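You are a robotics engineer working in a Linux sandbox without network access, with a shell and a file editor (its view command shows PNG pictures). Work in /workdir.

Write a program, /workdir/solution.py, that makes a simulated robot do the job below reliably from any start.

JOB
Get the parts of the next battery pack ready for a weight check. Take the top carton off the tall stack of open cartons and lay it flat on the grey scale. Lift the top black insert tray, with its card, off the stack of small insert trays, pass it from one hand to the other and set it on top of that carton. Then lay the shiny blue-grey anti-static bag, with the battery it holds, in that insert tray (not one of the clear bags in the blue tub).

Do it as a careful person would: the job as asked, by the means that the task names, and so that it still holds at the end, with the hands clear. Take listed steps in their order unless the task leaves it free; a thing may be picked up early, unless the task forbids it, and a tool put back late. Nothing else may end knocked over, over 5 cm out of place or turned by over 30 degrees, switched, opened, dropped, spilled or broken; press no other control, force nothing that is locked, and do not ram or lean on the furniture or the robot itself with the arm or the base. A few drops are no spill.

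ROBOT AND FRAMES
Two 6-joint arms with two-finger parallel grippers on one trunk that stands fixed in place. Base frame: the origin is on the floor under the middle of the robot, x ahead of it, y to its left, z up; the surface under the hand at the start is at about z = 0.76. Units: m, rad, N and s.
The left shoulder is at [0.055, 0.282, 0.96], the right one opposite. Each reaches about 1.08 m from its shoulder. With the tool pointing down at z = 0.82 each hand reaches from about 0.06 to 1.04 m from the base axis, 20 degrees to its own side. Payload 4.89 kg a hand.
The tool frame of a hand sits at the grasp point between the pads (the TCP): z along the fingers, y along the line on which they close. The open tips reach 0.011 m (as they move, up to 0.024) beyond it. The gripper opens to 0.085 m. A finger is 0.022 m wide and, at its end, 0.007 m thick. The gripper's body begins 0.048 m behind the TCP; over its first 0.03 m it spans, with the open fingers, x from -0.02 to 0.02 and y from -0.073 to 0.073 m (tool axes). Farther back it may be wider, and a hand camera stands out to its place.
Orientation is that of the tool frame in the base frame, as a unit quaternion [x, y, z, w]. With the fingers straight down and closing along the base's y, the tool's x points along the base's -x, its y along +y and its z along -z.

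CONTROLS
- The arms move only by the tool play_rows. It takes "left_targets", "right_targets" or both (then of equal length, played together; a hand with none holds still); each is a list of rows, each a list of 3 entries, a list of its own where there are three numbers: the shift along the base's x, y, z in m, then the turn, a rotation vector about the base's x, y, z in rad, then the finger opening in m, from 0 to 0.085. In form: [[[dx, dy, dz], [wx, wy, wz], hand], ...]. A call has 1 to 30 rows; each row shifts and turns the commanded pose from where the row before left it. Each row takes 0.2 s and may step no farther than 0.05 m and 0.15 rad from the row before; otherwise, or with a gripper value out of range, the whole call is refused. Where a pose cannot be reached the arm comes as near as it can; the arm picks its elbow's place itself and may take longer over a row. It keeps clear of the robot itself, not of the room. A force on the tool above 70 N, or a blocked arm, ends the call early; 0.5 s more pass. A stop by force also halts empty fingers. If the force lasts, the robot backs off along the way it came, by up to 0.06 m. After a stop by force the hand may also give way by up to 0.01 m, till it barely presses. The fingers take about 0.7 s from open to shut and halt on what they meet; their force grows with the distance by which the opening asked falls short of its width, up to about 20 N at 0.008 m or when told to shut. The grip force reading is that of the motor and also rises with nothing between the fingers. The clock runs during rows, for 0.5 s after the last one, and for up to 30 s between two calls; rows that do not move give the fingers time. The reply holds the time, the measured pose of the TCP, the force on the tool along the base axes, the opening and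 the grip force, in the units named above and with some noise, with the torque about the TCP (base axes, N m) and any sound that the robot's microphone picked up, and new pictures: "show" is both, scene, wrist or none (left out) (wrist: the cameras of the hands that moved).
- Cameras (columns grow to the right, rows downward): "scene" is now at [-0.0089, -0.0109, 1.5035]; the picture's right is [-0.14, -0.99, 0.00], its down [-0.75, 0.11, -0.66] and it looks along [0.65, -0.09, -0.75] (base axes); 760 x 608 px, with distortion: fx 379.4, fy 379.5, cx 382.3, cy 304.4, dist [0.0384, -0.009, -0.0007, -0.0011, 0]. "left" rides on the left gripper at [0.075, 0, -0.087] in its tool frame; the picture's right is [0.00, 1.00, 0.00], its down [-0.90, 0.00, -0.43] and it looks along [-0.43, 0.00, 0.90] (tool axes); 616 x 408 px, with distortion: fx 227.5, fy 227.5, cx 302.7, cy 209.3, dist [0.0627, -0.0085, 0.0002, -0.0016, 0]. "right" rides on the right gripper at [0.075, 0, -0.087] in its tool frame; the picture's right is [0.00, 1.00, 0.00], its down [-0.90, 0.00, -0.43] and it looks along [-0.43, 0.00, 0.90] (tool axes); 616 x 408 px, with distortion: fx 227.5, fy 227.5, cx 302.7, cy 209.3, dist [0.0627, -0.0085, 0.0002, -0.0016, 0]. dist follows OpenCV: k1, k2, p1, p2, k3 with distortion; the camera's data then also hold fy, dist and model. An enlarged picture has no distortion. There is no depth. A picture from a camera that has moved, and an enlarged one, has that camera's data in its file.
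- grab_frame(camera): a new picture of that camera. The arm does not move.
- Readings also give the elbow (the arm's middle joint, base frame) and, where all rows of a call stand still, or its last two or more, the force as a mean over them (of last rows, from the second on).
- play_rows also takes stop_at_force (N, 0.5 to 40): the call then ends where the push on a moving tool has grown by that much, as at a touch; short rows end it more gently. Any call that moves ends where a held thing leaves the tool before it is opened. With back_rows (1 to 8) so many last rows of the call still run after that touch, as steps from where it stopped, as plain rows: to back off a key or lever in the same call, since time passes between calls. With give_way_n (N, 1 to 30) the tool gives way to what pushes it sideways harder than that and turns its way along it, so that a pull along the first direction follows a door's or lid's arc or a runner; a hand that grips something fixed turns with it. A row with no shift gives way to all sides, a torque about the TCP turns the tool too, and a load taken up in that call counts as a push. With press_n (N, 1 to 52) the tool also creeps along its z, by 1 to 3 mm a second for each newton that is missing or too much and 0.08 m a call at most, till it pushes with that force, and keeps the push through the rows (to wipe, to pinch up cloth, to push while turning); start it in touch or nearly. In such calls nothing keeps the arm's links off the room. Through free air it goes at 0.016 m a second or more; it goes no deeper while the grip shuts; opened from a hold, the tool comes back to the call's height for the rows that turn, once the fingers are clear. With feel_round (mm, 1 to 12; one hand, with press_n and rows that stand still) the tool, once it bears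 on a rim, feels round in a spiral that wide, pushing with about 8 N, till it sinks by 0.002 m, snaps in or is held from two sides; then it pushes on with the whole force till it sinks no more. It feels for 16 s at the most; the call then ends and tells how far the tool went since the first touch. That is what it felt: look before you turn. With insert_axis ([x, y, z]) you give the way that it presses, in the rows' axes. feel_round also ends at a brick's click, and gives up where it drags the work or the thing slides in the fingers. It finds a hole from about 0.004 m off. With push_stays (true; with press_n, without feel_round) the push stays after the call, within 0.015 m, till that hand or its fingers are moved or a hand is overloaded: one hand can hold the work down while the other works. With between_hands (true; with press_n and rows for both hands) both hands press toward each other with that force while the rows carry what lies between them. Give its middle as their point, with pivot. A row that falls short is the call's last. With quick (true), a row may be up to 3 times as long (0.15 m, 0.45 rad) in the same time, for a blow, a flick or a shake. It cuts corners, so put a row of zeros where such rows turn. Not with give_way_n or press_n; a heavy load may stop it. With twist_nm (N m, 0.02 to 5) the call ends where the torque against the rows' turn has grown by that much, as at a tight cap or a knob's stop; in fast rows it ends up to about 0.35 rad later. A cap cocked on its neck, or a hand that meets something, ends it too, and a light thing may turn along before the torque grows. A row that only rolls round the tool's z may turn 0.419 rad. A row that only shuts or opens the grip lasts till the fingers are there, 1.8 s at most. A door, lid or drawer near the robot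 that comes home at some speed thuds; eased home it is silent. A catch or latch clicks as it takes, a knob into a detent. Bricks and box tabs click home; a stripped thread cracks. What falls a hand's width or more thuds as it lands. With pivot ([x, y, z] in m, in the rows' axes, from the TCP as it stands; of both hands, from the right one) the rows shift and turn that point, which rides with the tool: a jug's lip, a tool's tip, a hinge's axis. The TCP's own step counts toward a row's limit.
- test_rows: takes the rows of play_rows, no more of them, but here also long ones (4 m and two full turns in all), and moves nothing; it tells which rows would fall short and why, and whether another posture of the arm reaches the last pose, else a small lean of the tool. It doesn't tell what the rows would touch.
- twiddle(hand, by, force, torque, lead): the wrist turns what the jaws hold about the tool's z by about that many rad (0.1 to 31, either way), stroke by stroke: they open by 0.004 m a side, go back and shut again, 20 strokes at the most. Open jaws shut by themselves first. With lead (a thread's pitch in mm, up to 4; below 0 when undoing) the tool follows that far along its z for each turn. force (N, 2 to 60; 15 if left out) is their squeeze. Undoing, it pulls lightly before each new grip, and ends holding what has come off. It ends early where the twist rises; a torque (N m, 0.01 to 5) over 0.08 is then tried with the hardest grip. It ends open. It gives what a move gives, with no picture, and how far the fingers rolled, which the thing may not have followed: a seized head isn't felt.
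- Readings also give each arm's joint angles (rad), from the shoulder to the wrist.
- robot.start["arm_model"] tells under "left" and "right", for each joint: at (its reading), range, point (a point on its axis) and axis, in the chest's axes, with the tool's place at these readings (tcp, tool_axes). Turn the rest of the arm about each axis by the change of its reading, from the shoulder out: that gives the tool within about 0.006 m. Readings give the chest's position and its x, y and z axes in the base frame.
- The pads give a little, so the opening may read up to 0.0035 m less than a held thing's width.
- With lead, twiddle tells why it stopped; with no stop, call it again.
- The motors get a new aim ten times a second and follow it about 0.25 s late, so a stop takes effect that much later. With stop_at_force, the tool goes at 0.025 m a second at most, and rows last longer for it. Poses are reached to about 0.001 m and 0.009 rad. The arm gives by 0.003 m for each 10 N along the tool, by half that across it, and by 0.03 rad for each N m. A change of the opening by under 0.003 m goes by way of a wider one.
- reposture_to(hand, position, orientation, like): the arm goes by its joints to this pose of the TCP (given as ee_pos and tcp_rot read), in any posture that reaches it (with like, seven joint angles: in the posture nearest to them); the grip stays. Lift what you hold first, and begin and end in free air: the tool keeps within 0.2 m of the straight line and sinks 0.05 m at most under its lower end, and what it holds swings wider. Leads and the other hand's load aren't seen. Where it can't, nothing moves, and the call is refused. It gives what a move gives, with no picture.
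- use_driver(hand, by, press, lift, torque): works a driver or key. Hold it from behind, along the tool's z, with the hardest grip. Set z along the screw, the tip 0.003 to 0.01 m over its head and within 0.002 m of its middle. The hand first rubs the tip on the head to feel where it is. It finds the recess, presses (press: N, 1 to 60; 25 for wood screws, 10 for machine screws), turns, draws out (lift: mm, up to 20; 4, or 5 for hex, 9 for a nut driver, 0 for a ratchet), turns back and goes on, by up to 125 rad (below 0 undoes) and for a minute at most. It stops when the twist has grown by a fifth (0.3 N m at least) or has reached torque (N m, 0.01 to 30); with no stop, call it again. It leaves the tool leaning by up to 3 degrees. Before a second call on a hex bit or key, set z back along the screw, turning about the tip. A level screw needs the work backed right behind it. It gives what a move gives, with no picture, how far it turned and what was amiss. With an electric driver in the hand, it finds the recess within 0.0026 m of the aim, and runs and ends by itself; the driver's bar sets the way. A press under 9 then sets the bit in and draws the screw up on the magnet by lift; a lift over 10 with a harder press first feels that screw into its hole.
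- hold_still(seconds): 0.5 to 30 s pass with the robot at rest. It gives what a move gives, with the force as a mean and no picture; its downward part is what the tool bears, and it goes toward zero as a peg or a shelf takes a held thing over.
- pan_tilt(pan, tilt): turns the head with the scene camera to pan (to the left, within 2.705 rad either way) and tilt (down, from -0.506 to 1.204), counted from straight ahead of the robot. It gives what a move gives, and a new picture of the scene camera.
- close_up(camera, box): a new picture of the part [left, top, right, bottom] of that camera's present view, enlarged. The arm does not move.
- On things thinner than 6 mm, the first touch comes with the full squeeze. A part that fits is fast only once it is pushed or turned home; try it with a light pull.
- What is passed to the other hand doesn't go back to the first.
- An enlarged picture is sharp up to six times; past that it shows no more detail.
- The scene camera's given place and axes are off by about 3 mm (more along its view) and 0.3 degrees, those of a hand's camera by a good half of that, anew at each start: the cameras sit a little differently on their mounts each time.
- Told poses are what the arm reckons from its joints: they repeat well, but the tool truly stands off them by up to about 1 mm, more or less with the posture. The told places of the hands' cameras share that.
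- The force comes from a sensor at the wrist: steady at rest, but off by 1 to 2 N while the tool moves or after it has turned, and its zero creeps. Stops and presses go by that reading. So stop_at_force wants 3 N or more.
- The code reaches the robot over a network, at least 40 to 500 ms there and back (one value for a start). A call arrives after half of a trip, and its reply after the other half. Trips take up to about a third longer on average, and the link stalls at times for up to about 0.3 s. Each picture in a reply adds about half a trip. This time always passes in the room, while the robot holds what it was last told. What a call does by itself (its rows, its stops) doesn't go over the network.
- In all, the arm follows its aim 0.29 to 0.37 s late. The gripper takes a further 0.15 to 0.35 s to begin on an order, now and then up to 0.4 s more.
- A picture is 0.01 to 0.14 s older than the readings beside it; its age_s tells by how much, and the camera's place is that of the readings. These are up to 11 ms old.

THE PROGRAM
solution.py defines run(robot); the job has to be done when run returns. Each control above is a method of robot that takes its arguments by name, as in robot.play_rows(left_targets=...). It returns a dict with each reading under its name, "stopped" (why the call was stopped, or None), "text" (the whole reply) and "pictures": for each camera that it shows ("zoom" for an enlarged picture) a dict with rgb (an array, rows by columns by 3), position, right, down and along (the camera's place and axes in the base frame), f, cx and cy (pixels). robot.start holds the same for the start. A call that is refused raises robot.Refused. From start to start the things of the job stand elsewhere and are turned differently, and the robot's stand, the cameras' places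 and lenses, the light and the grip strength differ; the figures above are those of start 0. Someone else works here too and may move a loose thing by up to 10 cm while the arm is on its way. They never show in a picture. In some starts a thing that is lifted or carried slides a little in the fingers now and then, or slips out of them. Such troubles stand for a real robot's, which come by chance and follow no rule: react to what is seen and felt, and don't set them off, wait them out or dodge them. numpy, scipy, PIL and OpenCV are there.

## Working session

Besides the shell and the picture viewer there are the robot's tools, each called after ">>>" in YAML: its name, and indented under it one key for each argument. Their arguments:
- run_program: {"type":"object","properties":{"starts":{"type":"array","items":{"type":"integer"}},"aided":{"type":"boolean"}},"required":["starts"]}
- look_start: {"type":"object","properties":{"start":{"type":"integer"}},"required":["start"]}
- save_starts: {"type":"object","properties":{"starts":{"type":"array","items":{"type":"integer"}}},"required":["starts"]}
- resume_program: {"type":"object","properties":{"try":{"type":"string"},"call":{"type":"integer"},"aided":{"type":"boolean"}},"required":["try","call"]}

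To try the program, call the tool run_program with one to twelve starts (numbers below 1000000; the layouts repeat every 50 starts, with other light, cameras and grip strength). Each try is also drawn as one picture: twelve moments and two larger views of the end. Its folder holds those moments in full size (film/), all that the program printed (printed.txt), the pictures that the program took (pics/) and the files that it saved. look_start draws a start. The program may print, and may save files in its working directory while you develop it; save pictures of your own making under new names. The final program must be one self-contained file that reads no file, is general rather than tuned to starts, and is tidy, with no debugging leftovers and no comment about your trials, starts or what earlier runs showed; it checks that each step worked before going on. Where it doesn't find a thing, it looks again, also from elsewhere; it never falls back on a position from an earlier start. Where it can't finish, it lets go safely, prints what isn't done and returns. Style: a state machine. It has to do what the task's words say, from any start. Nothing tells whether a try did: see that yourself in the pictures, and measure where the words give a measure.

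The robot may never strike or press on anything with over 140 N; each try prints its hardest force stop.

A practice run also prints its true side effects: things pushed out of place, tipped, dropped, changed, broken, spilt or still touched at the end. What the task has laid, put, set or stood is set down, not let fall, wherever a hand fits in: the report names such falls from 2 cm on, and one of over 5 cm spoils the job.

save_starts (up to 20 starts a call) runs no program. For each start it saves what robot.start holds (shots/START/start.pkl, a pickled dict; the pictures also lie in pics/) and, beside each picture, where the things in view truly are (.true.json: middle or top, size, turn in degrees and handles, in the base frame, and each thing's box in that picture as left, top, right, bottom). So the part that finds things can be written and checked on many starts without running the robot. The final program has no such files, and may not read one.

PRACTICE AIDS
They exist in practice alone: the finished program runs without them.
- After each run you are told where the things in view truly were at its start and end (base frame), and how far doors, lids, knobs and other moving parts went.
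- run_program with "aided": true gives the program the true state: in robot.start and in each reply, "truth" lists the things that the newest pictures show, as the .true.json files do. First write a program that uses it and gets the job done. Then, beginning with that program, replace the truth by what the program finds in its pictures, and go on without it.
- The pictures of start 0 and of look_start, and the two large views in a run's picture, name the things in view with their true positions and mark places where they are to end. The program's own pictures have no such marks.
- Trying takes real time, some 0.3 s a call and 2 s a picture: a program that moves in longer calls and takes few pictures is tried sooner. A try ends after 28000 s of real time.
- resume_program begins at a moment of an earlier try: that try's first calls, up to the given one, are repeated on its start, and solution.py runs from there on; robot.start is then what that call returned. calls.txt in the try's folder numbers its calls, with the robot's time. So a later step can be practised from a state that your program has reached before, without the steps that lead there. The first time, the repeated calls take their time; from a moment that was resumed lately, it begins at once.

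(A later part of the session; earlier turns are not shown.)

```bash
cd /workdir && wc -l src/*.py && cat mk.sh sm.sh && cat src/a_head.py src/b_arm.py
```

```text
  139 src/a_head.py
  209 src/b_arm.py
  300 src/c_eye.py
  185 src/d_plan.py
  524 src/e_job.py
  134 src/proto.py
   67 src/spy.py
   29 src/x1.py
   54 src/x2.py
   58 src/x3.py
 1699 total
#!/bin/sh
cd /workdir/src && cat a_head.py b_arm.py c_eye.py d_plan.py e_job.py "$@" > ../solution.py && cd .. && python3 -c "import solution" && wc -l solution.py
#!/bin/sh
# summary of the states of each try of a run
for d in /workdir/runs/$1_*; do echo "$(basename $d): $(grep -E '^==|^SETBACK' $d/log.txt | sed 's/^== //; s/ call.*//; s/^SETBACK Setback \(.*\)/[\1]/' | tr '\n' ' ' | sed 's/find_scale find_carton take_carton lay_carton check_carton/CARTON/; s/find_tray take_tray pass_tray set_tray check_tray/TRAY/; s/find_bag take_bag lay_bag check_bag/BAG/')"; done
"""Gets the parts of a battery pack ready for a weight check.

The left hand takes the top carton by its overhanging end and lays it on the
scale. The right hand pinches the rim of the top insert tray and passes it to
the left hand, which sets it on the carton. The bag is then pinched at its mouth,
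away from the battery, and laid in that tray. Every state checks its own result
and names the state that follows.
"""
from collections import Counter
from dataclasses import dataclass
from itertools import product

import cv2
import numpy as np
from scipy.spatial.transform import Rotation

HANDS = ("left", "right")
UP = np.array([0.0, 0.0, 1.0])
BENCH = 0.76
WIDE = 0.085

# Length, width and height of the things (m).
CARTON = (0.198, 0.109, 0.0204)
FLAP = (0.036, 0.109)
SCALE = (0.160, 0.170, 0.018)
TRAY = (0.187, 0.100, 0.0135)
CARD = (0.072, 0.064)
BAG = (0.125, 0.075, 0.004)

TARE_BUTTON = np.array([0.052, -0.062, 0.0])   # in the scale's frame
TRAY_RIM = 0.0455                              # from the tray's middle to that of a long rim
TRAY_DEPTH = 0.011                             # from the rim down to the tray's floor
HAND_CAMERA = np.array([0.075, 0.0, -0.087])   # in the tool's frame


# ------------------------------------------------------------------ geometry

def wrap(angle):
    return (angle + np.pi) % (2 * np.pi) - np.pi


def unit(vector):
    return np.asarray(vector, float) / np.linalg.norm(vector)


def heading(angle):
    return np.array([np.cos(angle), np.sin(angle), 0.0])


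def turn(rotvec):
    return Rotation.from_rotvec(rotvec).as_matrix()


class Pose:
    """A place and three axes. A thing's pose is the middle of its top face, x along its length."""

    def __init__(self, p, R=None):
        self.p = np.array(p, float)
        self.R = np.eye(3) if R is None else np.array(R, float)

    @staticmethod
    def flat(x, y, z, yaw):
        return Pose([x, y, z], turn(yaw * UP))

    @property
    def yaw(self):
        return float(np.arctan2(self.R[1, 0], self.R[0, 0]))

    @property
    def tilt(self):
        return float(np.arccos(np.clip(self.R[2, 2], -1, 1)))

    def at(self, local):
        return np.asarray(local, float) @ self.R.T + self.p

    def local(self, points):
        return (np.asarray(points, float) - self.p) @ self.R

    def shifted(self, by):
        return Pose(self.p + by, self.R)

    def at_height(self, z):
        return Pose([self.p[0], self.p[1], z], self.R)

    def levelled(self):
        return Pose.flat(*self.p, self.yaw)

    def turned(self, rotvec, about=None):
        about = self.p if about is None else about
        R = turn(rotvec)
        return Pose(about + R @ (self.p - about), R @ self.R)

    def both_ways(self, toward):
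        """The pose and its half turn, first the one whose x points more toward the given direction."""
        return sorted((self, self.turned(np.pi * self.R[:, 2])), key=lambda pose: -pose.R[:, 0] @ toward)

    def inverse(self):
        return Pose(-self.p @ self.R, self.R.T)

    def __mul__(self, other):
        return Pose(self.at(other.p), self.R @ other.R)

    def step_to(self, other):
        return other.p - self.p, Rotation.from_matrix(other.R @ self.R.T).as_rotvec()

    def apart(self, other):
        return float(np.linalg.norm((self.p - other.p)[:2]))


def tool(p, fingers, closing):
    """The tool's pose with its fingers and its line of closing along the given directions."""
    z = unit(fingers)
    y = unit(closing - z * (closing @ z))
    return Pose(p, np.column_stack([np.cross(y, z), y, z]))


def tip_reach(opening):
    """How far the fingertips stand beyond the TCP."""
    return float(np.interp(opening, [0.0, 0.02, 0.04, 0.06, 0.075, WIDE],
                           [0.0245, 0.0244, 0.0228, 0.0193, 0.0149, 0.0113]))


def box_distance(points, length, width, radius=0.0):
    """Signed distance of points from a rounded rectangle about the origin."""
    d = np.abs(np.asarray(points)[..., :2]) - [length / 2 - radius, width / 2 - radius]
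    return np.linalg.norm(np.maximum(d, 0), axis=-1) + np.minimum(d.max(axis=-1), 0) - radius


def footprint(size, spacing=0.02):
    """Points spread over a thing's top face, in its own frame."""
    xs, ys = np.meshgrid(*(np.linspace(-s / 2, s / 2, int(s / spacing) + 2) for s in size[:2]))
    return np.column_stack([xs.ravel(), ys.ravel(), np.zeros(xs.size)])


def between(start, goal, count):
    shift, rotvec = start.step_to(goal)
    return [Pose(start.p + s * shift, turn(s * rotvec) @ start.R) for s in np.linspace(0, 1, count + 1)[1:]]


# ---------------------------------------------------------------------- arms

class Setback(Exception):
    """A step did not work and has to be tried anew."""


class Arm:
    """Inverse kinematics of one arm, with the lengths taken from the robot's own model."""

    def __init__(self, hand, model, chest):
        points, axis = np.array(model["point"]), np.array(model["axis"][1])
        links = np.diff(points[[0, 3, 4, 5, 6]], axis=0)
        sideways = links @ axis
        self.side = 1 if hand == "left" else -1
        self.homeward = np.array([-0.6, 0.8 * self.side, 0.0])
        self.parking = tool([0.5, 0.42 * self.side, 1.47], [1, 0.25 * self.side, -0.6],
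                            heading(np.pi / 2 + 0.25 * self.side))
        self.in_front = tool([0.48, 0.15 * self.side, 1.1], [0.6, -0.4 * self.side, -0.6], -self.side * UP)
        self.base = chest + points[0]
        self.offset = sideways.sum()
        self.upper, self.fore = np.linalg.norm(links - np.outer(sideways, axis), axis=1)[:2]
        self.wrist = float(abs(links[3] @ model["axis"][5]))
        self.tool = float(abs((np.array(model["tcp"]) - points[5]) @ model["axis"][6]))
        self.limits = np.array(model["range"])

    def outward(self, point):
        d = point - self.base
        return heading(np.arctan2(d[1], d[0]))

    def solve(self, pose, flip=1, spare=0.008):
        """Joint angles and the places of the wrist's two ends, or None out of reach.

        With flip -1 the wrist is turned over, which keeps it above a hand that points outward.
        """
        z = pose.R[:, 2]
        centre = pose.p - self.tool * z
        w = centre - self.base
        if np.hypot(w[0], w[1]) < abs(self.offset) + 0.03:
            return None
        radial = np.sqrt(w[0] ** 2 + w[1] ** 2 - self.offset ** 2)
        pan = np.arctan2(w[1], w[0]) - np.arctan2(self.offset, radial)
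        out, across = heading(pan), heading(pan + np.pi / 2)
        pitch = np.arctan2(-flip * z @ out, -flip * z[2])
        link = np.cos(pitch) * out - np.sin(pitch) * UP
        r, v = radial - self.wrist * np.cos(pitch), w[2] + self.wrist * np.sin(pitch)
        if not 0.15 < np.hypot(r, v) < self.upper + self.fore - spare:
            return None
        elbow = np.arccos((r * r + v * v - self.upper ** 2 - self.fore ** 2) / (2 * self.upper * self.fore))
        lift = np.arctan2(r, v) - np.arctan2(self.fore * np.sin(elbow), self.upper + self.fore * np.cos(elbow))
        joints = np.array([
            -self.side * pan, lift, 0.0, elbow, wrap(lift + elbow - pitch - 1.8) + 1.8,
            np.arctan2(flip * np.hypot(z @ out, z[2]), -self.side * z @ across),
            -self.side * np.arctan2(np.cross(-link, pose.R[:, 0]) @ z, -link @ pose.R[:, 0])])
        room = np.delete(np.minimum(joints - self.limits[:, 0], self.limits[:, 1] - joints), 2)
        if room.min() < 0.06:
            return None
        return joints, np.array([centre, centre - self.wrist * link - self.offset * across])

    def follows(self, poses, flip=1, spare=0.008):
        """Whether the arm goes through the poses in one posture."""
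        before = None
        for pose in poses[:1] + [q for a, b in zip(poses, poses[1:]) for q in between(a, b, 10)]:
            solved = self.solve(pose, flip, spare)
            if solved is None or (before is not None and np.abs(solved[0] - before).max() > 1.2):
                return False
            before = solved[0]
        return True


class Body:
    """Moves the hands to poses and keeps track of what they were last told."""

    def __init__(self, robot):
        self.robot = robot
        self.reading = robot.start
        chest = np.array(robot.start["chest position"])
        self.arm = {h: Arm(h, robot.start["arm_model"][h], chest) for h in HANDS}
        self.pose = {h: self.measured(h) for h in HANDS}
        self.opening = {h: float(np.clip(self.width(h), 0, WIDE)) for h in HANDS}

    def measured(self, hand):
        return Pose(self.reading[hand + "_ee_pos"], Rotation.from_quat(self.reading[hand + "_tcp_rot"]).as_matrix())

    def width(self, hand):
        return self.reading[hand + "_grip_width"]

    def flip(self, hand):
        return 1 if self.reading[hand + "_joint angles"][5] > 0 else -1

    def rest(self):
        self.reading = self.robot.hold_still(seconds=0.5)

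    def play(self, hand, steps, **options):
        """Plays (pose, opening) steps, one a row; gives the reason for a stop, if there was one."""
        for first in range(0, len(steps), 30):
            rows = []
            for pose, opening in steps[first:first + 30]:
                shift, rotvec = self.pose[hand].step_to(pose)
                rows.append([shift.tolist(), rotvec.tolist(), float(opening)])
                self.pose[hand], self.opening[hand] = pose, opening
            self.reading = self.robot.play_rows(**{hand + "_targets": rows}, **options)
            stopped = self.reading["stopped"]
            shift, rotvec = self.pose[hand].step_to(self.measured(hand))
            if not stopped and (np.linalg.norm(shift) > 0.015 or np.linalg.norm(rotvec) > 0.1):
                stopped = "the hand fell short of its pose"
            if stopped:
                self.rest()
                self.pose = {h: self.measured(h) for h in HANDS}
                return stopped
        return None

    def sweep(self, hand, poses, opening=None):
        """Goes through the poses, one a row."""
        opening = self.opening[hand] if opening is None else opening
        stopped = self.play(hand, [(pose, opening) for pose in poses])
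        if stopped:
            raise Setback(stopped)

    def move(self, hand, *goals, opening=None, step=0.04, wait=0):
        """Goes through the goals on straight lines, easing in and out of each."""
        poses, start = [], self.pose[hand]
        for goal in goals:
            shift, rotvec = start.step_to(goal)
            size = max(np.linalg.norm(shift) / step, np.linalg.norm(rotvec) / min(0.14, 5 * step))
            if size > 1e-3:
                count = int(np.ceil(size)) + (2 if size > 1 else 0)
                speeds = np.minimum(1.0, np.minimum(np.arange(1, count + 1), np.arange(count, 0, -1)) / 3)
                for s in np.cumsum(speeds) / speeds.sum():
                    poses.append(Pose(start.p + s * shift, turn(s * rotvec) @ start.R))
            start = goal
        self.sweep(hand, poses + [start] * wait, opening)

    def can_go(self, hand, *goals):
        """Whether the robot reckons that the hand gets through the goals without meeting its body."""
        steps = [a.step_to(b) for a, b in zip((self.pose[hand],) + goals, goals)]
        rows = [[shift.tolist(), rotvec.tolist(), self.opening[hand]] for shift, rotvec in steps]
        return "fall short" not in self.robot.test_rows(**{hand + "_targets": rows})["text"]

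    def grip(self, hand, opening):
        """Opens or shuts the fingers; gives their width once they are at rest."""
        for _ in range(4):
            before = self.width(hand)
            self.play(hand, [(self.pose[hand], opening)] * 3)
            if min(abs(self.width(hand) - before), abs(self.width(hand) - opening)) < 0.0006:
                break
        return self.width(hand)

    def feel(self, hand, goal):
        """Creeps to the goal, or till the hand touches something; tells whether it did."""
        count = int(np.clip(np.linalg.norm(goal.p - self.pose[hand].p) / 0.0012, 4, 30))
        steps = [(pose, self.opening[hand]) for pose in between(self.pose[hand], goal, count)]
        return self.play(hand, steps, stop_at_force=3) is not None

    def let_go(self, hand):
        """Opens the fingers a little and draws them back."""
        self.grip(hand, min(WIDE, self.width(hand) + 0.016))
        self.move(hand, self.pose[hand] * Pose([0, 0, -0.045]), step=0.012)

    def travel(self, hand, goal, flip=1, opening=None, clear=0.97):
        """Takes an empty hand to the goal by way of a clear height, in the given posture."""
        arm, start = self.arm[hand], self.pose[hand]
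        if arm.solve(goal, flip) is None:
            raise Setback("a pose is out of the %s hand's reach" % hand)
        way = [self.raised(hand, start, clear, self.flip(hand)), self.raised(hand, goal, clear, flip), goal]
        rolled_back = between(way[0], way[1], 2)[0] * Pose.flat(0, 0, 0, np.pi)
        for poses in (way, [way[0], rolled_back, *way[1:]]):
            if flip == self.flip(hand) and arm.follows(poses, flip, spare=0.002):
                self.move(hand, *poses, opening=opening, step=0.045)
                return
        self.move(hand, way[0], opening=opening)
        for shift in ([0, 0, 0], [-0.04, 0.03, 0.04], [-0.08, -0.04, 0.08], [-0.12, 0.08, 0.14], [0.0, -0.1, 0.14]):
            if self.reposture(hand, way[1].shifted(np.multiply(shift, [1, arm.side, 1])), flip):
                self.move(hand, way[1], goal, opening=opening, wait=1)
                return
        raise Setback("the %s arm found no way to change its posture" % hand)

    def reposture(self, hand, goal, flip):
        """Goes by the joints to the goal; tells whether the hand got there."""
        solved = self.arm[hand].solve(goal, flip)
        if solved is None:
            return False
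        try:
            self.robot.reposture_to(hand=hand, position=goal.p.tolist(), like=solved[0].tolist(),
                                    orientation=Rotation.from_matrix(goal.R).as_quat().tolist())
        except self.robot.Refused:
            return False
        self.rest()
        self.pose[hand] = self.measured(hand)
        return self.pose[hand].apart(goal) < 0.02

    def raised(self, hand, pose, height, flip):
        """The pose lifted to the height, or as near to it as the arm reaches."""
        for z in np.arange(height, pose.p[2], -0.02):
            if self.arm[hand].solve(pose.at_height(z), flip) is not None:
                return pose.at_height(z)
        return pose

    def parked(self, hand):
        return np.linalg.norm(self.pose[hand].p - self.arm[hand].parking.p) < 0.02

    def park(self, hand):
        """Takes a hand up on its own side, out of the head's view of the bench."""
        arm = self.arm[hand]
        if self.flip(hand) < 0:
            self.move(hand, self.raised(hand, self.pose[hand], 0.91, -1), arm.in_front)
        if not self.parked(hand):
            self.travel(hand, arm.parking, opening=WIDE)
```

```bash
cd /workdir && cat src/d_plan.py
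```

```text
# ------------------------------------------------------------------ planning

CARTON_BITE = 0.022      # how far the fingers reach over the carton's corner
CARTON_SLOPE = 0.26      # the carton's slope as it first meets the scale
SKEWS = (0.5, 0.7, 0.85, 0.95, 1.05)   # angles between the carton's length and the hand that holds it
BEFORE_THE_CORNER = (-0.05, 0.02, 0.0)  # whence the hand slides on to the carton, in the carton's frame
OFF_THE_STACK = (-0.07, -0.17, 0.02)   # the carton's first move, in its own frame
RIM_SPOT = 0.060         # from the middle of a long rim to where a hand pinches it
RIM_OPENING = 0.021      # of the fingers that go down on both sides of the rim
MOUTH_SPOT = 0.0062      # from the bag's cut edge to where a hand pinches it
MOUTH_OPENING = 0.05     # of the fingers that gather the film there
HANGING_BAG = (0.09, 0.09, 0.088)      # the room that the bag takes under the fingertips
CARRY_GAP = 0.022        # the room kept under a carried thing


def carton_grip(skew):
    """The level hand that holds the near left corner by the carton's thickness, in the carton's frame."""
    fingers = heading(-skew)
    corner = np.array([-CARTON[0], CARTON[1], -CARTON[2]]) / 2
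    inward = 0.011 * (1 - skew / (np.pi / 4)) * np.cross(fingers, UP)
    return tool(corner + inward + (CARTON_BITE - tip_reach(CARTON[2])) * fingers, fingers, -UP)


def carton_view(carton):
    """The left hand's pose for a look at the corner that it is to take."""
    return (carton * carton_grip(0)).turned(0.5 * carton.R[:, 1]).shifted(carton.R @ [-0.06, 0, 0.10])


def carton_seat(scale, yaw, grip, aim):
    """The carton's pose on the scale, nearest to the aim, that leaves the button free and the lower finger room."""
    along, across = np.meshgrid(np.arange(-0.046, 0.03, 0.002), np.arange(-0.046, 0.047, 0.002))
    level = Pose.flat(*scale.p + CARTON[2] * UP, yaw)
    shifts = np.column_stack([along.ravel(), across.ravel(), np.zeros(along.size)])
    button = level.local(scale.at(TARE_BUTTON)) - shifts
    fits = box_distance(button - [FLAP[0] / 2, 0, 0], CARTON[0] + FLAP[0], CARTON[1]) > 0.019
    for side in (-0.011, 0.0, 0.011):
        finger = scale.local(level.at(shifts + grip.at([side, 0, tip_reach(CARTON[2])])))
        fits &= box_distance(finger, SCALE[0], SCALE[1], 0.016) > 0
    if not fits.any():
        return None
    places = level.at(shifts[fits])
    return Pose(places[np.linalg.norm(places - aim, axis=1).argmin()], level.R)


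@dataclass
class CartonPlan:
    """A grip, and the hand's poses as the carton is laid down."""
    grip: Pose
    hover: Pose
    landing: Pose   # the sloping carton's far side meets the scale
    sunk: Pose      # the open hand has let the held corner down
    back: Pose      # the lower finger is out from under it


def carton_plan(scale, seat, grip):
    level = seat * grip
    ahead, hinge = level.R[:, 2], np.cross(UP, level.R[:, 2])
    under = seat.at(footprint((1.1 * CARTON[0], CARTON[1]), 0.005) + [0.05 * CARTON[0], 0, -CARTON[2]])
    borne = under[box_distance(scale.local(under), SCALE[0], SCALE[1], 0.016) < 0]
    edge = borne[(borne @ ahead).argmax()]
    dip = ((under - edge) @ ahead).max() * np.sin(CARTON_SLOPE)
    landing = level.turned(CARTON_SLOPE * hinge, edge).shifted((0.002 + max(0.0, dip - SCALE[2])) * UP)
    opened = landing * Pose([0, 0, (tip_reach(CARTON[2]) - tip_reach(WIDE)) / 2])
    lip = opened.at([0, WIDE / 2, tip_reach(WIDE) - 0.015])
    sunk = opened.turned(0.23 * hinge, lip).shifted((scale.p[2] - 0.003 - lip[2]) * UP)
    return CartonPlan(grip, landing.shifted(0.06 * UP), landing, sunk, sunk.shifted(-0.035 * ahead))


def carton_plans(arm, scale, stack, grips):
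    """The plans that leave the wrist room, first those that lay the carton most centrally."""
    plans = []
    for grip, yaw, shift in product(grips, np.radians(np.arange(-100, 61, 4)), ([0, 0, 0], [0.03, -0.015, 0])):
        seat = carton_seat(scale, yaw, grip, scale.p + shift)
        plan = seat and carton_plan(scale, seat, grip)
        solved = plan and arm.solve(plan.landing, -1, 0.02)
        if solved:
            wrist = solved[1]
            room = min(wrist[:, 0].min() - 0.06, np.linalg.norm((wrist - arm.base)[:, :2], axis=1).min() - 0.17)
            if room > 0 and box_distance(stack.local(wrist), CARTON[0], CARTON[1]).min() > 0.09:
                cost = seat.apart(scale) + 0.004 * abs(wrap(yaw - stack.yaw)) + 0.1 * max(0.0, 0.25 - wrist[:, 0].min())
                plans.append((-cost, plan))
    return [plan for _, plan in best_first(plans)]


def sloped_like(hand, other):
    """The hand that holds the carton, with its fingers sloping as much as the other pose's."""
    sine = other.R[2, 2]
    return tool(hand.p, np.sqrt(1 - sine ** 2) * unit(hand.R[:, 2] * [1, 1, 0]) + sine * UP, -UP)


def floor_under(points, things, margin=0.0):
    """The height of the highest of the things, given as (pose, size), under or near the points."""
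    return max([BENCH] + [pose.p[2] for pose, size in things
                          if box_distance(pose.local(points), *size[:2]).min() < margin])


def low_way(poses, size, things):
    """A carried thing's way through the level poses in short steps, each just clear of what lies beneath."""
    way = poses[:1]
    for start, goal in zip(poses, poses[1:]):
        way += between(start, goal, 1 + int(max(start.apart(goal) / 0.018, abs(wrap(goal.yaw - start.yaw)) / 0.09)))
    heights = np.array([floor_under(pose.at(footprint(size)), things, 0.03) for pose in way]) + size[2] + CARRY_GAP
    heights[0] = max(heights[0], way[0].p[2])
    steps = np.arange(len(way))
    return [pose.at_height((heights - 0.012 * np.abs(steps - i)).max()) for i, pose in enumerate(way)]


def rim_grip(side):
    """The hand that pinches a long rim near the tray's +x end, with its camera outward, in the tray's frame."""
    return tool([RIM_SPOT, side * TRAY_RIM, tip_reach(0.0) + 0.0015 - TRAY_DEPTH], -UP, heading(-np.pi / 2))


def rim_pinches(arm, trays, goals, things):
    """The pinches (hand, grip) with room for the fingers from which the tray gets to one of the goals.

    They come in the order of the tray's given poses, the nearer rim first.
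    """
    pinches = []
    for upright in (False, True):
        for tray in trays:
            near = -np.copysign(1, tray.R[:, 1] @ arm.outward(tray.p))
            for side in (near, -near):
                grip = rim_grip(side)
                tips = tray.at(grip.at([0, 0, tip_reach(0.0)]))
                hand = (tray * grip).turned(upright * tray.step_to(tray.levelled())[1], tips)
                outer_finger = tray.at(footprint((0.022, 0.008)) + [RIM_SPOT, side * (TRAY_RIM + 0.014), 0])
                if floor_under(outer_finger, things, 0.003) < max(tips[2], BENCH + 0.001) and any(
                        arm.follows([hand, hand.shifted(0.04 * UP), goal * grip]) for goal in goals):
                    pinches.append((hand, grip))
    return pinches


def meeting_way(arms, stack, carton, things):
    """The tray's poses in front of its stack and where the hands meet: over free bench, or else over the carton."""
    def between_hands(x, y, floor):
        out = sum(arm.outward(np.array([x, y, floor])) for arm in arms)
        return Pose.flat(x, y, floor + CARRY_GAP + TRAY[2], np.arctan2(out[1], out[0]) - np.pi / 2)

    x, y = stack.p[0] - 0.28, stack.p[1]
    for back, left in sorted(product((0.0, 0.05, 0.1, 0.15), (-0.05, 0.0, 0.05, 0.1)), key=np.linalg.norm):
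        place = between_hands(x - back, y + left, BENCH)
        if floor_under(place.at(footprint(TRAY)), things, 0.035) == BENCH:
            return place, place
    return between_hands(max(x, carton.p[0]), y, BENCH), between_hands(*carton.p)


def tray_seats(carton, toward):
    return carton.shifted(TRAY[2] * UP).both_ways(toward)


def mouth_seats(tray, toward):
    """Where the fingertips let go of the bag's mouth so that the bag lies in the middle of the tray."""
    return [way * Pose([BAG[0] / 2 - 0.01, 0, 0.004 - TRAY_DEPTH]) for way in tray.both_ways(toward)]


def mouth_grip(arm, mouth, tray):
    """The hand that pinches the bag's mouth and can bring it to the tray, in the mouth's frame; or None."""
    for side in (-1, 1):
        grip = tool(tip_reach(0.0) * UP, -UP, heading(side * np.pi / 2))
        for seat in mouth_seats(tray, mouth.R[:, 0]):
            if arm.follows([pose * grip for pose in (mouth, peeled(mouth)[-1], peeled(seat)[-1], seat)]):
                return grip
    return None


def peeled(mouth):
    """The mouth's poses on an arc that stands the bag up without dragging it, till it hangs free."""
    return [mouth * Pose([-back, 0, up]) for back, up in ((0.0075, 0.04), (0.025, 0.07), (0.025, HANGING_BAG[2] + CARRY_GAP))]


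def view_from_above(arm, thing, height, toward):
    """A pose that puts the hand's camera over an end of a thing, if it can the one toward a direction; or None.

    Far out the hand leans back, which keeps its wrist from under the shelf.
    """
    out = arm.outward(thing.p)
    for lean in np.arange(np.interp(thing.p[0], [0.72, 0.85], [0.0, 0.2]), 0.61, 0.1):
        for way in thing.levelled().both_ways(toward):
            R = turn(lean * np.cross(out, UP)) @ tool(way.p, -UP, -way.R[:, 1]).R
            pose = Pose(way.at([0.05, 0, height]) - 0.8 * height * lean * out - R @ HAND_CAMERA, R)
            if arm.solve(pose, spare=0.015) is not None:
                return pose
    return None
```

```bash
cd /workdir && cat src/e_job.py | head -420
```

```text
# ------------------------------------------------------------- state machine

BENCH_AREA = (np.array([0.55, 0.0, BENCH]), 0.8)
HEAD_TURNS = ((-0.1, 0.85), (0.3, 0.9), (-0.5, 0.95))
HAND_LOOKOUTS = (("right", (0.45, -0.25, 1.12)), ("left", (0.45, 0.12, 1.15)))
LEVEL = (0.006, 0.006, 0, 0, 0, 0.06)   # the spread of a fit for what lies flat at a known height
SURE = 0.48                             # the score that tells a thing from a likeness in an enlarged picture
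GLIMPSE = 0.22                          # the score that shows a half hidden thing to be where it was
MOST_VISITS = 7                         # of any one state
MOST_SETBACKS = 16

GRIP_WIDTHS = {"carton": (0.016, 0.024), "tray": (0.002, 0.009), "bag": (0.0007, 0.02)}
STEPS = {"carton": "lay the top carton on the scale",
         "tray": "pass the top insert tray to the other hand and set it on the carton",
         "bag": "lay the anti-static bag in the insert tray"}


@dataclass
class Load:
    """What a hand holds: the hand's pose in the thing's frame, and its pose when it took the thing."""
    hand: str
    grip: Pose
    taken: Pose


class Job:
    """Each state is a method that does one step, checks it and returns the next state."""

    def __init__(self, robot):
        self.body = Body(robot)
        self.eyes = Eyes(self.body)
        self.troubles = (Setback, robot.Refused)
        self.to_do = list(STEPS)
        self.visits = Counter()
        self.scale = self.carton = self.tray = self.mouth = None   # their poses as last seen
        self.carton_stack = self.tray_stack = None                 # where the top ones lay, once they are lifted
        self.other_trays = []
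        self.load = None
        self.tray_hand = "right"   # the left one from the pass on
        self.bag_hand = None
        self.misses = 0            # pinches of the tray that have failed in a row

    def run(self):
        state = self.find_scale
        while state:
            self.visits[state] += 1
            if self.visits[state] > (MOST_SETBACKS if state == self.recover else MOST_VISITS):
                state = self.finish
            try:
                state = state()
            except self.troubles as trouble:
                print("Setback in %s: %s" % (state.__name__, trouble))
                state = self.recover

    # The carton

    def find_scale(self):
        for view in self.search():
            for guess in SCALE_LOOKS.find([view], BENCH_AREA, [BENCH + SCALE[2]], 8)[:2]:
                close = [self.eyes.closer(guess.p)]
                score, scale = best_first(SCALE_LOOKS.fit(close, guess.turned(k * np.pi / 2 * UP), LEVEL)
                                          for k in range(4))[0]
                if score > SURE:
                    self.scale = scale
                    return self.lay_carton if self.load else self.find_carton
        raise Setback("the scale is nowhere to be seen")

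    def find_carton(self):
        tall = BENCH + 6 * CARTON[2]
        for view in self.search():
            for guess in CARTON_LOOKS.find([view], BENCH_AREA, tall + np.arange(0, 0.21, 0.04), 10):
                if guess.p[2] > tall:
                    score, carton = CARTON_LOOKS.fit([self.eyes.closer(guess.p)], guess, (0.005, 0.005, 0.03, 0, 0, 0.05))
                    if score > SURE:
                        self.carton = carton
                        return self.take_carton
        raise Setback("the tall stack of cartons is nowhere to be seen")

    def take_carton(self):
        body, arm = self.body, self.body.arm["left"]
        self.bring("left", carton_view(self.carton), flip=-1, clear=1.12)
        heights = self.carton.p[2] + np.array([-0.02, 0.0, 0.02])
        view = self.eyes.hand("left")
        found = CARTON_LOOKS.find([view], (self.carton.p, 0.22), heights, 6)
        if not found:
            raise Setback("the hand's camera doesn't show the top carton")
        carton, expected, self.carton = found[0], self.carton, found[0]
        if self.carton_stack and carton.p[2] < self.carton_stack.p[2] - CARTON[2] / 2:
            return self.check_carton
        if carton.apart(expected) > 0.04:
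            return self.take_carton

        body.move("left", (carton * carton_grip(SKEWS[0])).shifted(carton.R @ BEFORE_THE_CORNER + 0.07 * UP))
        views = [self.eyes.hand("left"), view]
        score, seen = CARTON_LOOKS.fit(views[:1], carton, LEVEL)
        if score < GLIMPSE or seen.apart(carton) > 0.01:
            raise Setback("the carton has been moved")
        carton = best_first(CARTON_LOOKS.fit(views, guess, (0.003, 0.003, 0.006, 0, 0, 0.03), 0.003)
                            for guess in (carton, seen))[0][1]

        before, away = carton.R @ BEFORE_THE_CORNER, carton.R @ OFF_THE_STACK
        grips = [grip for grip in map(carton_grip, SKEWS) if arm.solve((carton * grip).turned(-0.12 * UP), -1)]
        grip = self.plan_carton(carton, grips, [carton.shifted(before), carton, carton.shifted(away)])[0].grip
        hold = (carton * grip).shifted(0.001 * UP)
        body.move("left", hold.shifted(before), opening=0.045, step=0.025, wait=2)
        body.move("left", hold, step=0.012)
        self.seize("left", grip)
        self.carton_stack = self.carton_stack or carton
        body.move("left", hold.shifted(away[2] * UP), step=0.01)
        self.check_load()
        body.move("left", hold.shifted(away), step=0.03)
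        return self.lay_carton

    def lay_carton(self):
        body, load = self.body, self.load
        plan, via = self.plan_carton(self.carton_stack, [load.grip])
        body.move("left", via, plan.hover, step=0.03)
        found = SCALE_LOOKS.find([self.eyes.hand("left")], (self.scale.p, 0.15), [self.scale.p[2]])
        self.check_load()
        if found and found[0].apart(self.scale) < 0.025:
            self.scale = Pose(found[0].p, self.scale.R)
        elif found or self.visits[self.lay_carton] == 1:
            raise Setback("the hand's camera doesn't show the scale where the head saw it")

        held, hand = self.held(), body.measured("left")
        score, seen = CARTON_LOOKS.fit([self.eyes.head_on(held.p)], held, (0.008, 0.008, 0, 0, 0, 0.08), 0.008)
        if score > CARTON_LOOKS.good:
            load.grip = held.turned(held.step_to(seen)[1], hand.at([0, 0, 0.015])).inverse() * hand
        plan = self.plan_carton(self.carton_stack, [load.grip])[0]
        body.move("left", plan.hover, step=0.025)
        body.move("left", plan.landing, step=0.012)
        self.load = None
        body.play("left", [(plan.landing * Pose([0, 0, (tip_reach(CARTON[2]) - tip_reach(opening)) / 2]), opening)
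                           for opening in np.linspace(0.028, WIDE, 8)])
        body.move("left", plan.sunk, plan.back, step=0.009)
        body.move("left", plan.back.shifted(0.10 * UP))
        return self.check_carton

    def check_carton(self):
        height = self.scale.p[2] + CARTON[2]
        for view in self.views_of(self.scale, "left", at_once=True):
            for guess in CARTON_LOOKS.find([view], (self.scale.p, 0.2), [height])[:1]:
                carton = CARTON_LOOKS.fit([view], guess, (0.002, 0.002, 0.01, 0.04, 0.04, 0.02), 0.003)[1]
                inside = -box_distance(self.scale.local(carton.p), *SCALE[:2])
                if abs(carton.p[2] - height) < 0.006 and carton.tilt < 0.07 and inside > 0.015:
                    self.carton = carton.levelled().at_height(height)
                    self.to_do.remove("carton")
                    return self.find_tray
        raise Setback("the carton doesn't lie flat on the scale")

    # The insert tray

    def find_tray(self):
        for guess in self.tray_guesses():
            for _ in range(3):
                view = self.look_down(self.tray_hand, guess)
                trays = find_trays([view], (guess.p, 0.22), tilt=0.15) if view else []
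                tray = max(filter(self.is_our_tray, trays), key=lambda pose: pose.p[2], default=None)
                if tray is None:
                    break
                if tray.apart(guess) < 0.025 and abs(np.sin(tray.yaw - guess.yaw)) < 0.3:
                    self.tray = tray.levelled() if tray.tilt < 0.04 else tray
                    if not self.tray_stack:
                        self.other_trays = [self.tray.shifted(-TRAY[2] * UP)] + [t for t in trays if t is not tray]
                    return self.take_tray
                guess = tray
        raise Setback("the top insert tray is nowhere to be seen")

    def take_tray(self):
        hand, arm = self.tray_hand, self.body.arm[self.tray_hand]
        goals = tray_seats(self.carton, UP) if hand == "left" else self.meeting_way()[1:]
        self.pinch_rim(hand, self.tray.both_ways(arm.homeward), goals)
        self.tray_stack = self.tray_stack or self.tray
        lifted = self.held().levelled().at_height(self.tray.at(footprint(TRAY))[:, 2].max() + CARRY_GAP)
        self.body.move(hand, lifted * self.load.grip, step=0.008)
        self.sight_held_tray()
        return self.set_tray if hand == "left" else self.pass_tray

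    def pass_tray(self):
        body = self.body
        self.follow_carton(self.eyes.head_on(self.carton.p))
        front, meeting = self.meeting_way()
        self.carry(TRAY, *([front] if self.held().p[0] > front.p[0] + 0.03 else []), meeting)
        self.level_tray(meeting)
        self.bring("left", (meeting.turned(np.pi * UP) * rim_grip(1)).shifted(meeting.R @ [-0.03, 0.03, 0.07]))
        seen = find_trays([self.eyes.hand("left")], (meeting.p, 0.09), tilt=0.15)
        tray = self.sight_held_tray().turned(np.pi * self.held().R[:, 2])
        if not seen:
            raise Setback("the left hand's camera doesn't show the tray and its card")
        if np.linalg.norm(seen[0].p - tray.p) > 0.006:
            tray = seen[0].both_ways(tray.R[:, 0])[0]

        self.pinch_rim("left", [tray], tray_seats(self.carton, UP))
        self.load.taken = self.load.taken.shifted(-CARRY_GAP * UP)
        body.grip("right", RIM_OPENING)
        self.check_load()
        self.tray_hand = "left"
        body.move("right", body.pose["right"] * Pose([0, 0, -0.03]), step=0.01)
        body.move("right", body.pose["right"] * Pose([0.06, 0, -0.05]))
        return self.set_tray

    def set_tray(self):
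        body = self.body
        body.park("right")
        self.follow_carton(self.eyes.head_on(self.carton.p))
        seat = self.choose_seat(tray_seats(self.carton, self.sight_held_tray().R[:, 0]))
        self.carry(TRAY, seat)
        self.level_tray(seat.shifted(CARRY_GAP * UP))
        if self.follow_carton(self.eyes.latest[1]):
            return self.set_tray
        body.feel("left", seat.shifted(0.0015 * UP) * self.load.grip)
        self.tray, self.load = seat, None
        body.let_go("left")
        return self.check_tray

    def check_tray(self):
        for view in self.views_of(self.carton, "left"):
            for tray in find_trays([view], (self.carton.p, 0.1), tilt=0.1)[:1]:
                self.tray = tray.levelled()
                off = np.abs(self.carton.local(tray.p) - TRAY[2] * UP)
                if (off > [0.03, 0.02, 0.006]).any() or tray.tilt > 0.08 or abs(np.sin(tray.yaw - self.carton.yaw)) > 0.3:
                    raise Setback("the tray doesn't sit squarely on the carton")
                self.to_do.remove("tray")
                return self.find_bag
        raise Setback("the tray isn't on the carton")

    # The bag

    def find_bag(self):
        for view in self.search():
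            guess = self.see_mouth(view, BENCH_AREA)
            hands = [hand for hand in reversed(HANDS) if guess and self.reaches_tray(hand, guess)]
            for hand in hands:
                bag = guess * Pose([MOUTH_SPOT - BAG[0] / 2, 0, 0])
                close = self.look_down(hand, bag, 0.18)
                mouth = close and self.see_mouth(close, (bag.p, 0.2))
                if mouth:
                    self.mouth, self.bag_hand = mouth, hand
                    return self.take_bag
        raise Setback("the anti-static bag is nowhere to be seen")

    def take_bag(self):
        body, hand, mouth = self.body, self.bag_hand, self.mouth
        grip = mouth_grip(body.arm[hand], mouth, self.tray)
        if grip is None:
            raise Setback("the bag's mouth is out of the %s hand's reach" % hand)
        body.travel(hand, (mouth * grip).shifted(0.035 * UP), clear=mouth.p[2] + 0.09)
        seen = self.see_mouth(self.eyes.hand(hand), (mouth.p, 0.2), toward=mouth.R[:, 0])
        if seen is None or seen.apart(mouth) > 0.008:
            raise Setback("the bag has been moved")
        body.move(hand, (mouth * grip).shifted(0.025 * UP), opening=MOUTH_OPENING, wait=2)
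        body.move(hand, (mouth * grip).shifted(0.005 * UP), step=0.01)
        if not body.feel(hand, (mouth * grip).shifted(-0.008 * UP)):
            raise Setback("the fingers found nothing firm under the bag")
        self.seize(hand, grip)
        body.move(hand, (mouth * grip).shifted(0.012 * UP), step=0.006)
        self.check_load()
        body.move(hand, *(pose * grip for pose in peeled(mouth)), step=0.012)
        self.check_load()
        return self.lay_bag

    def lay_bag(self):
        body, hand, grip = self.body, self.load.hand, self.load.grip
        self.carry(HANGING_BAG, peeled(self.choose_seat(mouth_seats(self.tray, self.held().R[:, 0])))[-1])
        views = [self.eyes.hand(hand)]
        self.check_load()
        guesses = self.tray.both_ways(UP) + TRAY_LOOKS.find(views, (self.tray.p, 0.14), [self.tray.p[2]])
        score, tray = best_first(TRAY_LOOKS.fit(views, guess, LEVEL) for guess in guesses)[0]
        if score < GLIMPSE:
            raise Setback("the hand's camera doesn't show the tray under the bag")
        expected, self.tray = self.tray, tray
        if tray.apart(expected) > 0.02:
            return self.lay_bag
        seat = mouth_seats(tray, self.held().R[:, 0])[0]
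        body.move(hand, *(pose * grip for pose in peeled(seat)[::-1] + [seat]), step=0.012)
        self.load = None
        body.grip(hand, 0.04)
        body.move(hand, (seat * grip).shifted(0.05 * UP), step=0.012)
        return self.check_bag

    def check_bag(self):
        for view in self.views_of(self.tray, self.bag_hand):
            found = find_bag(view, (self.tray.p, 0.2), self.tray.p[2] - TRAY_DEPTH / 2)
            if found:
                if box_distance(self.tray.local(found[1]), *TRAY[:2]).max() > 0.006:
                    raise Setback("the bag hangs over the tray's rim")
                self.to_do.remove("bag")
                return self.finish
        raise Setback("the bag isn't in the tray")

    # After a setback, and at the end

    def recover(self):
        """Frees the empty hands and goes on from whatever is still held."""
        body, thing = self.body, self.to_do[0]
        body.rest()
        if self.load and not self.holding():
            if thing == "tray":
                self.tray = self.held().shifted(-CARRY_GAP * UP)
            self.load = None
        for hand in self.free_hands():
            if not body.parked(hand):
                body.let_go(hand)
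        if not self.load:
            return {"carton": self.find_scale if not self.carton_stack else self.find_carton,
                    "tray": self.find_tray, "bag": self.find_bag}[thing]
        body.park(self.free_hands()[0])
        if thing == "carton":
            body.move("left", self.load.taken.shifted(self.carton_stack.R @ OFF_THE_STACK), step=0.03)
            return self.find_scale
        if thing == "tray":
            self.tray_hand = self.load.hand
            return self.set_tray if self.tray_hand == "left" else self.pass_tray
        self.carry(HANGING_BAG, self.mouth)
        return self.lay_bag

    def finish(self):
        """Puts back what is still held, takes the hands clear and tells what isn't done."""
        for step in [self.put_back] + [lambda hand=hand: self.body.park(hand) for hand in HANDS]:
            try:
                step()
            except self.troubles as trouble:
                print("Setback in finish: %s" % trouble)
        print("Not done: %s." % "; ".join(STEPS[thing] for thing in self.to_do) if self.to_do else "The job is done.")

    # Looking

    def search(self):
        """Views of the bench from one place after another: the head's first, then those of the empty hands."""
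        for hand in self.free_hands():
            self.body.park(hand)
        for pan, tilt in HEAD_TURNS:
            yield self.eyes.head(pan, tilt)
            for hand in self.free_hands():
                self.body.park(hand)
        for hand, place in () if self.load else HAND_LOOKOUTS:
            self.bring(hand, tool(place, -UP, heading(np.pi / 2)))
            yield self.eyes.hand(hand)

    def look_down(self, hand, thing, height=0.2):
        """The hand's view of a thing from above; None out of reach."""
        body, arm = self.body, self.body.arm[hand]
        toward = arm.homeward if body.parked(hand) else arm.homeward / 2 + body.pose[hand].R[:, 0]
        pose = view_from_above(arm, thing, height, toward)
        if pose is None:
            return None
        self.bring(hand, pose)
        return self.eyes.hand(hand)

    def views_of(self, thing, first, at_once=False):
        """Views of a thing by one hand and then the other; at once means from where the first one is."""
        if at_once:
            yield self.eyes.hand(first)
        for hand in sorted(HANDS, key=lambda hand: hand != first):
            view = self.look_down(hand, thing)
            if view:
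                yield view

    def tray_guesses(self):
        """Places to look for the tray: where it was last, then wherever a card shows."""
        if self.tray:
            yield self.tray
        for view in self.search():
            cards = CARD_LOOKS.find([view], BENCH_AREA, CARD_HEIGHTS, 10)
            for card in sorted(cards, key=self.tray.apart if self.tray else lambda card: -card.p[2])[:3]:
                yield card

    def is_our_tray(self, tray):
        """Till it is lifted that is the one on a stack, and later the one that wasn't there before."""
        if not self.tray_stack:
            return tray.p[2] > BENCH + 1.5 * TRAY[2]
        return all(tray.apart(other) > 0.035 or tray.p[2] > other.p[2] + TRAY[2] / 2 for other in self.other_trays)

    def sight_held_tray(self):
        """Sees how the tray has slid in the fingers, and gives its pose."""
        load = self.load
        views = [self.eyes.hand(load.hand)]
        self.check_load()
        hand, held = self.body.measured(load.hand), self.held()
        guesses = held.both_ways(UP) + (hand * rim_grip(np.sign(load.grip.p[1])).inverse()).both_ways(UP)
        fits = [TRAY_LOOKS.fit(views, guess, (0.0015, 0, 0.001, 0, 0.07, 0), 0.004, hand * Pose([0, 0, 0.02]))
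                for guess in guesses]
        load.grip = best_first(fits)[0][1].both_ways(held.R[:, 0])[0].inverse() * hand
        return self.held()

    def follow_carton(self, view):
        """Takes note if the view shows the carton elsewhere than it was; tells whether it does."""
        for carton in CARTON_LOOKS.find([view], (self.carton.p, 0.22), [self.carton.p[2]])[:1]:
            if carton.apart(self.carton) > 0.018 and np.cos(carton.yaw - self.carton.yaw) > 0:
                self.scale = carton * self.carton.inverse() * self.scale
                self.carton = carton
                return True
        return False

    def see_mouth(self, view, area, toward=None):
        """The spot at which to pinch the bag, on what bears it and with x out of the mouth; or None."""
        found = find_bag(view, area, BENCH + BAG[2])
        floor = found and self.floor_at(found[0].p)
        if found and floor > BENCH:
            found = find_bag(view, area, floor + BAG[2])
        if not found:
            return None
        bag, edge = found
        if toward is None:
            bag = max(bag.both_ways(UP), key=lambda way: mouth_shine(view, way, edge))
        else:
            bag = bag.both_ways(toward)[0]
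        local = bag.local(edge)
        end = np.median(local[(local[:, 0] > 0) & (np.abs(local[:, 1]) < 0.015), 0])
        mouth = bag * Pose([end - MOUTH_SPOT, 0, 0])
        return mouth.at_height(self.floor_at(mouth.p))

    # Holding and carrying

    def free_hands(self):
        return [hand for hand in HANDS if not self.load or hand != self.load.hand]

    def things(self):
        """What is known to lie where the tray and the bag are carried, as (pose, size)."""
        flap = self.carton * Pose([(CARTON[0] + FLAP[0]) / 2, 0, 0])
```

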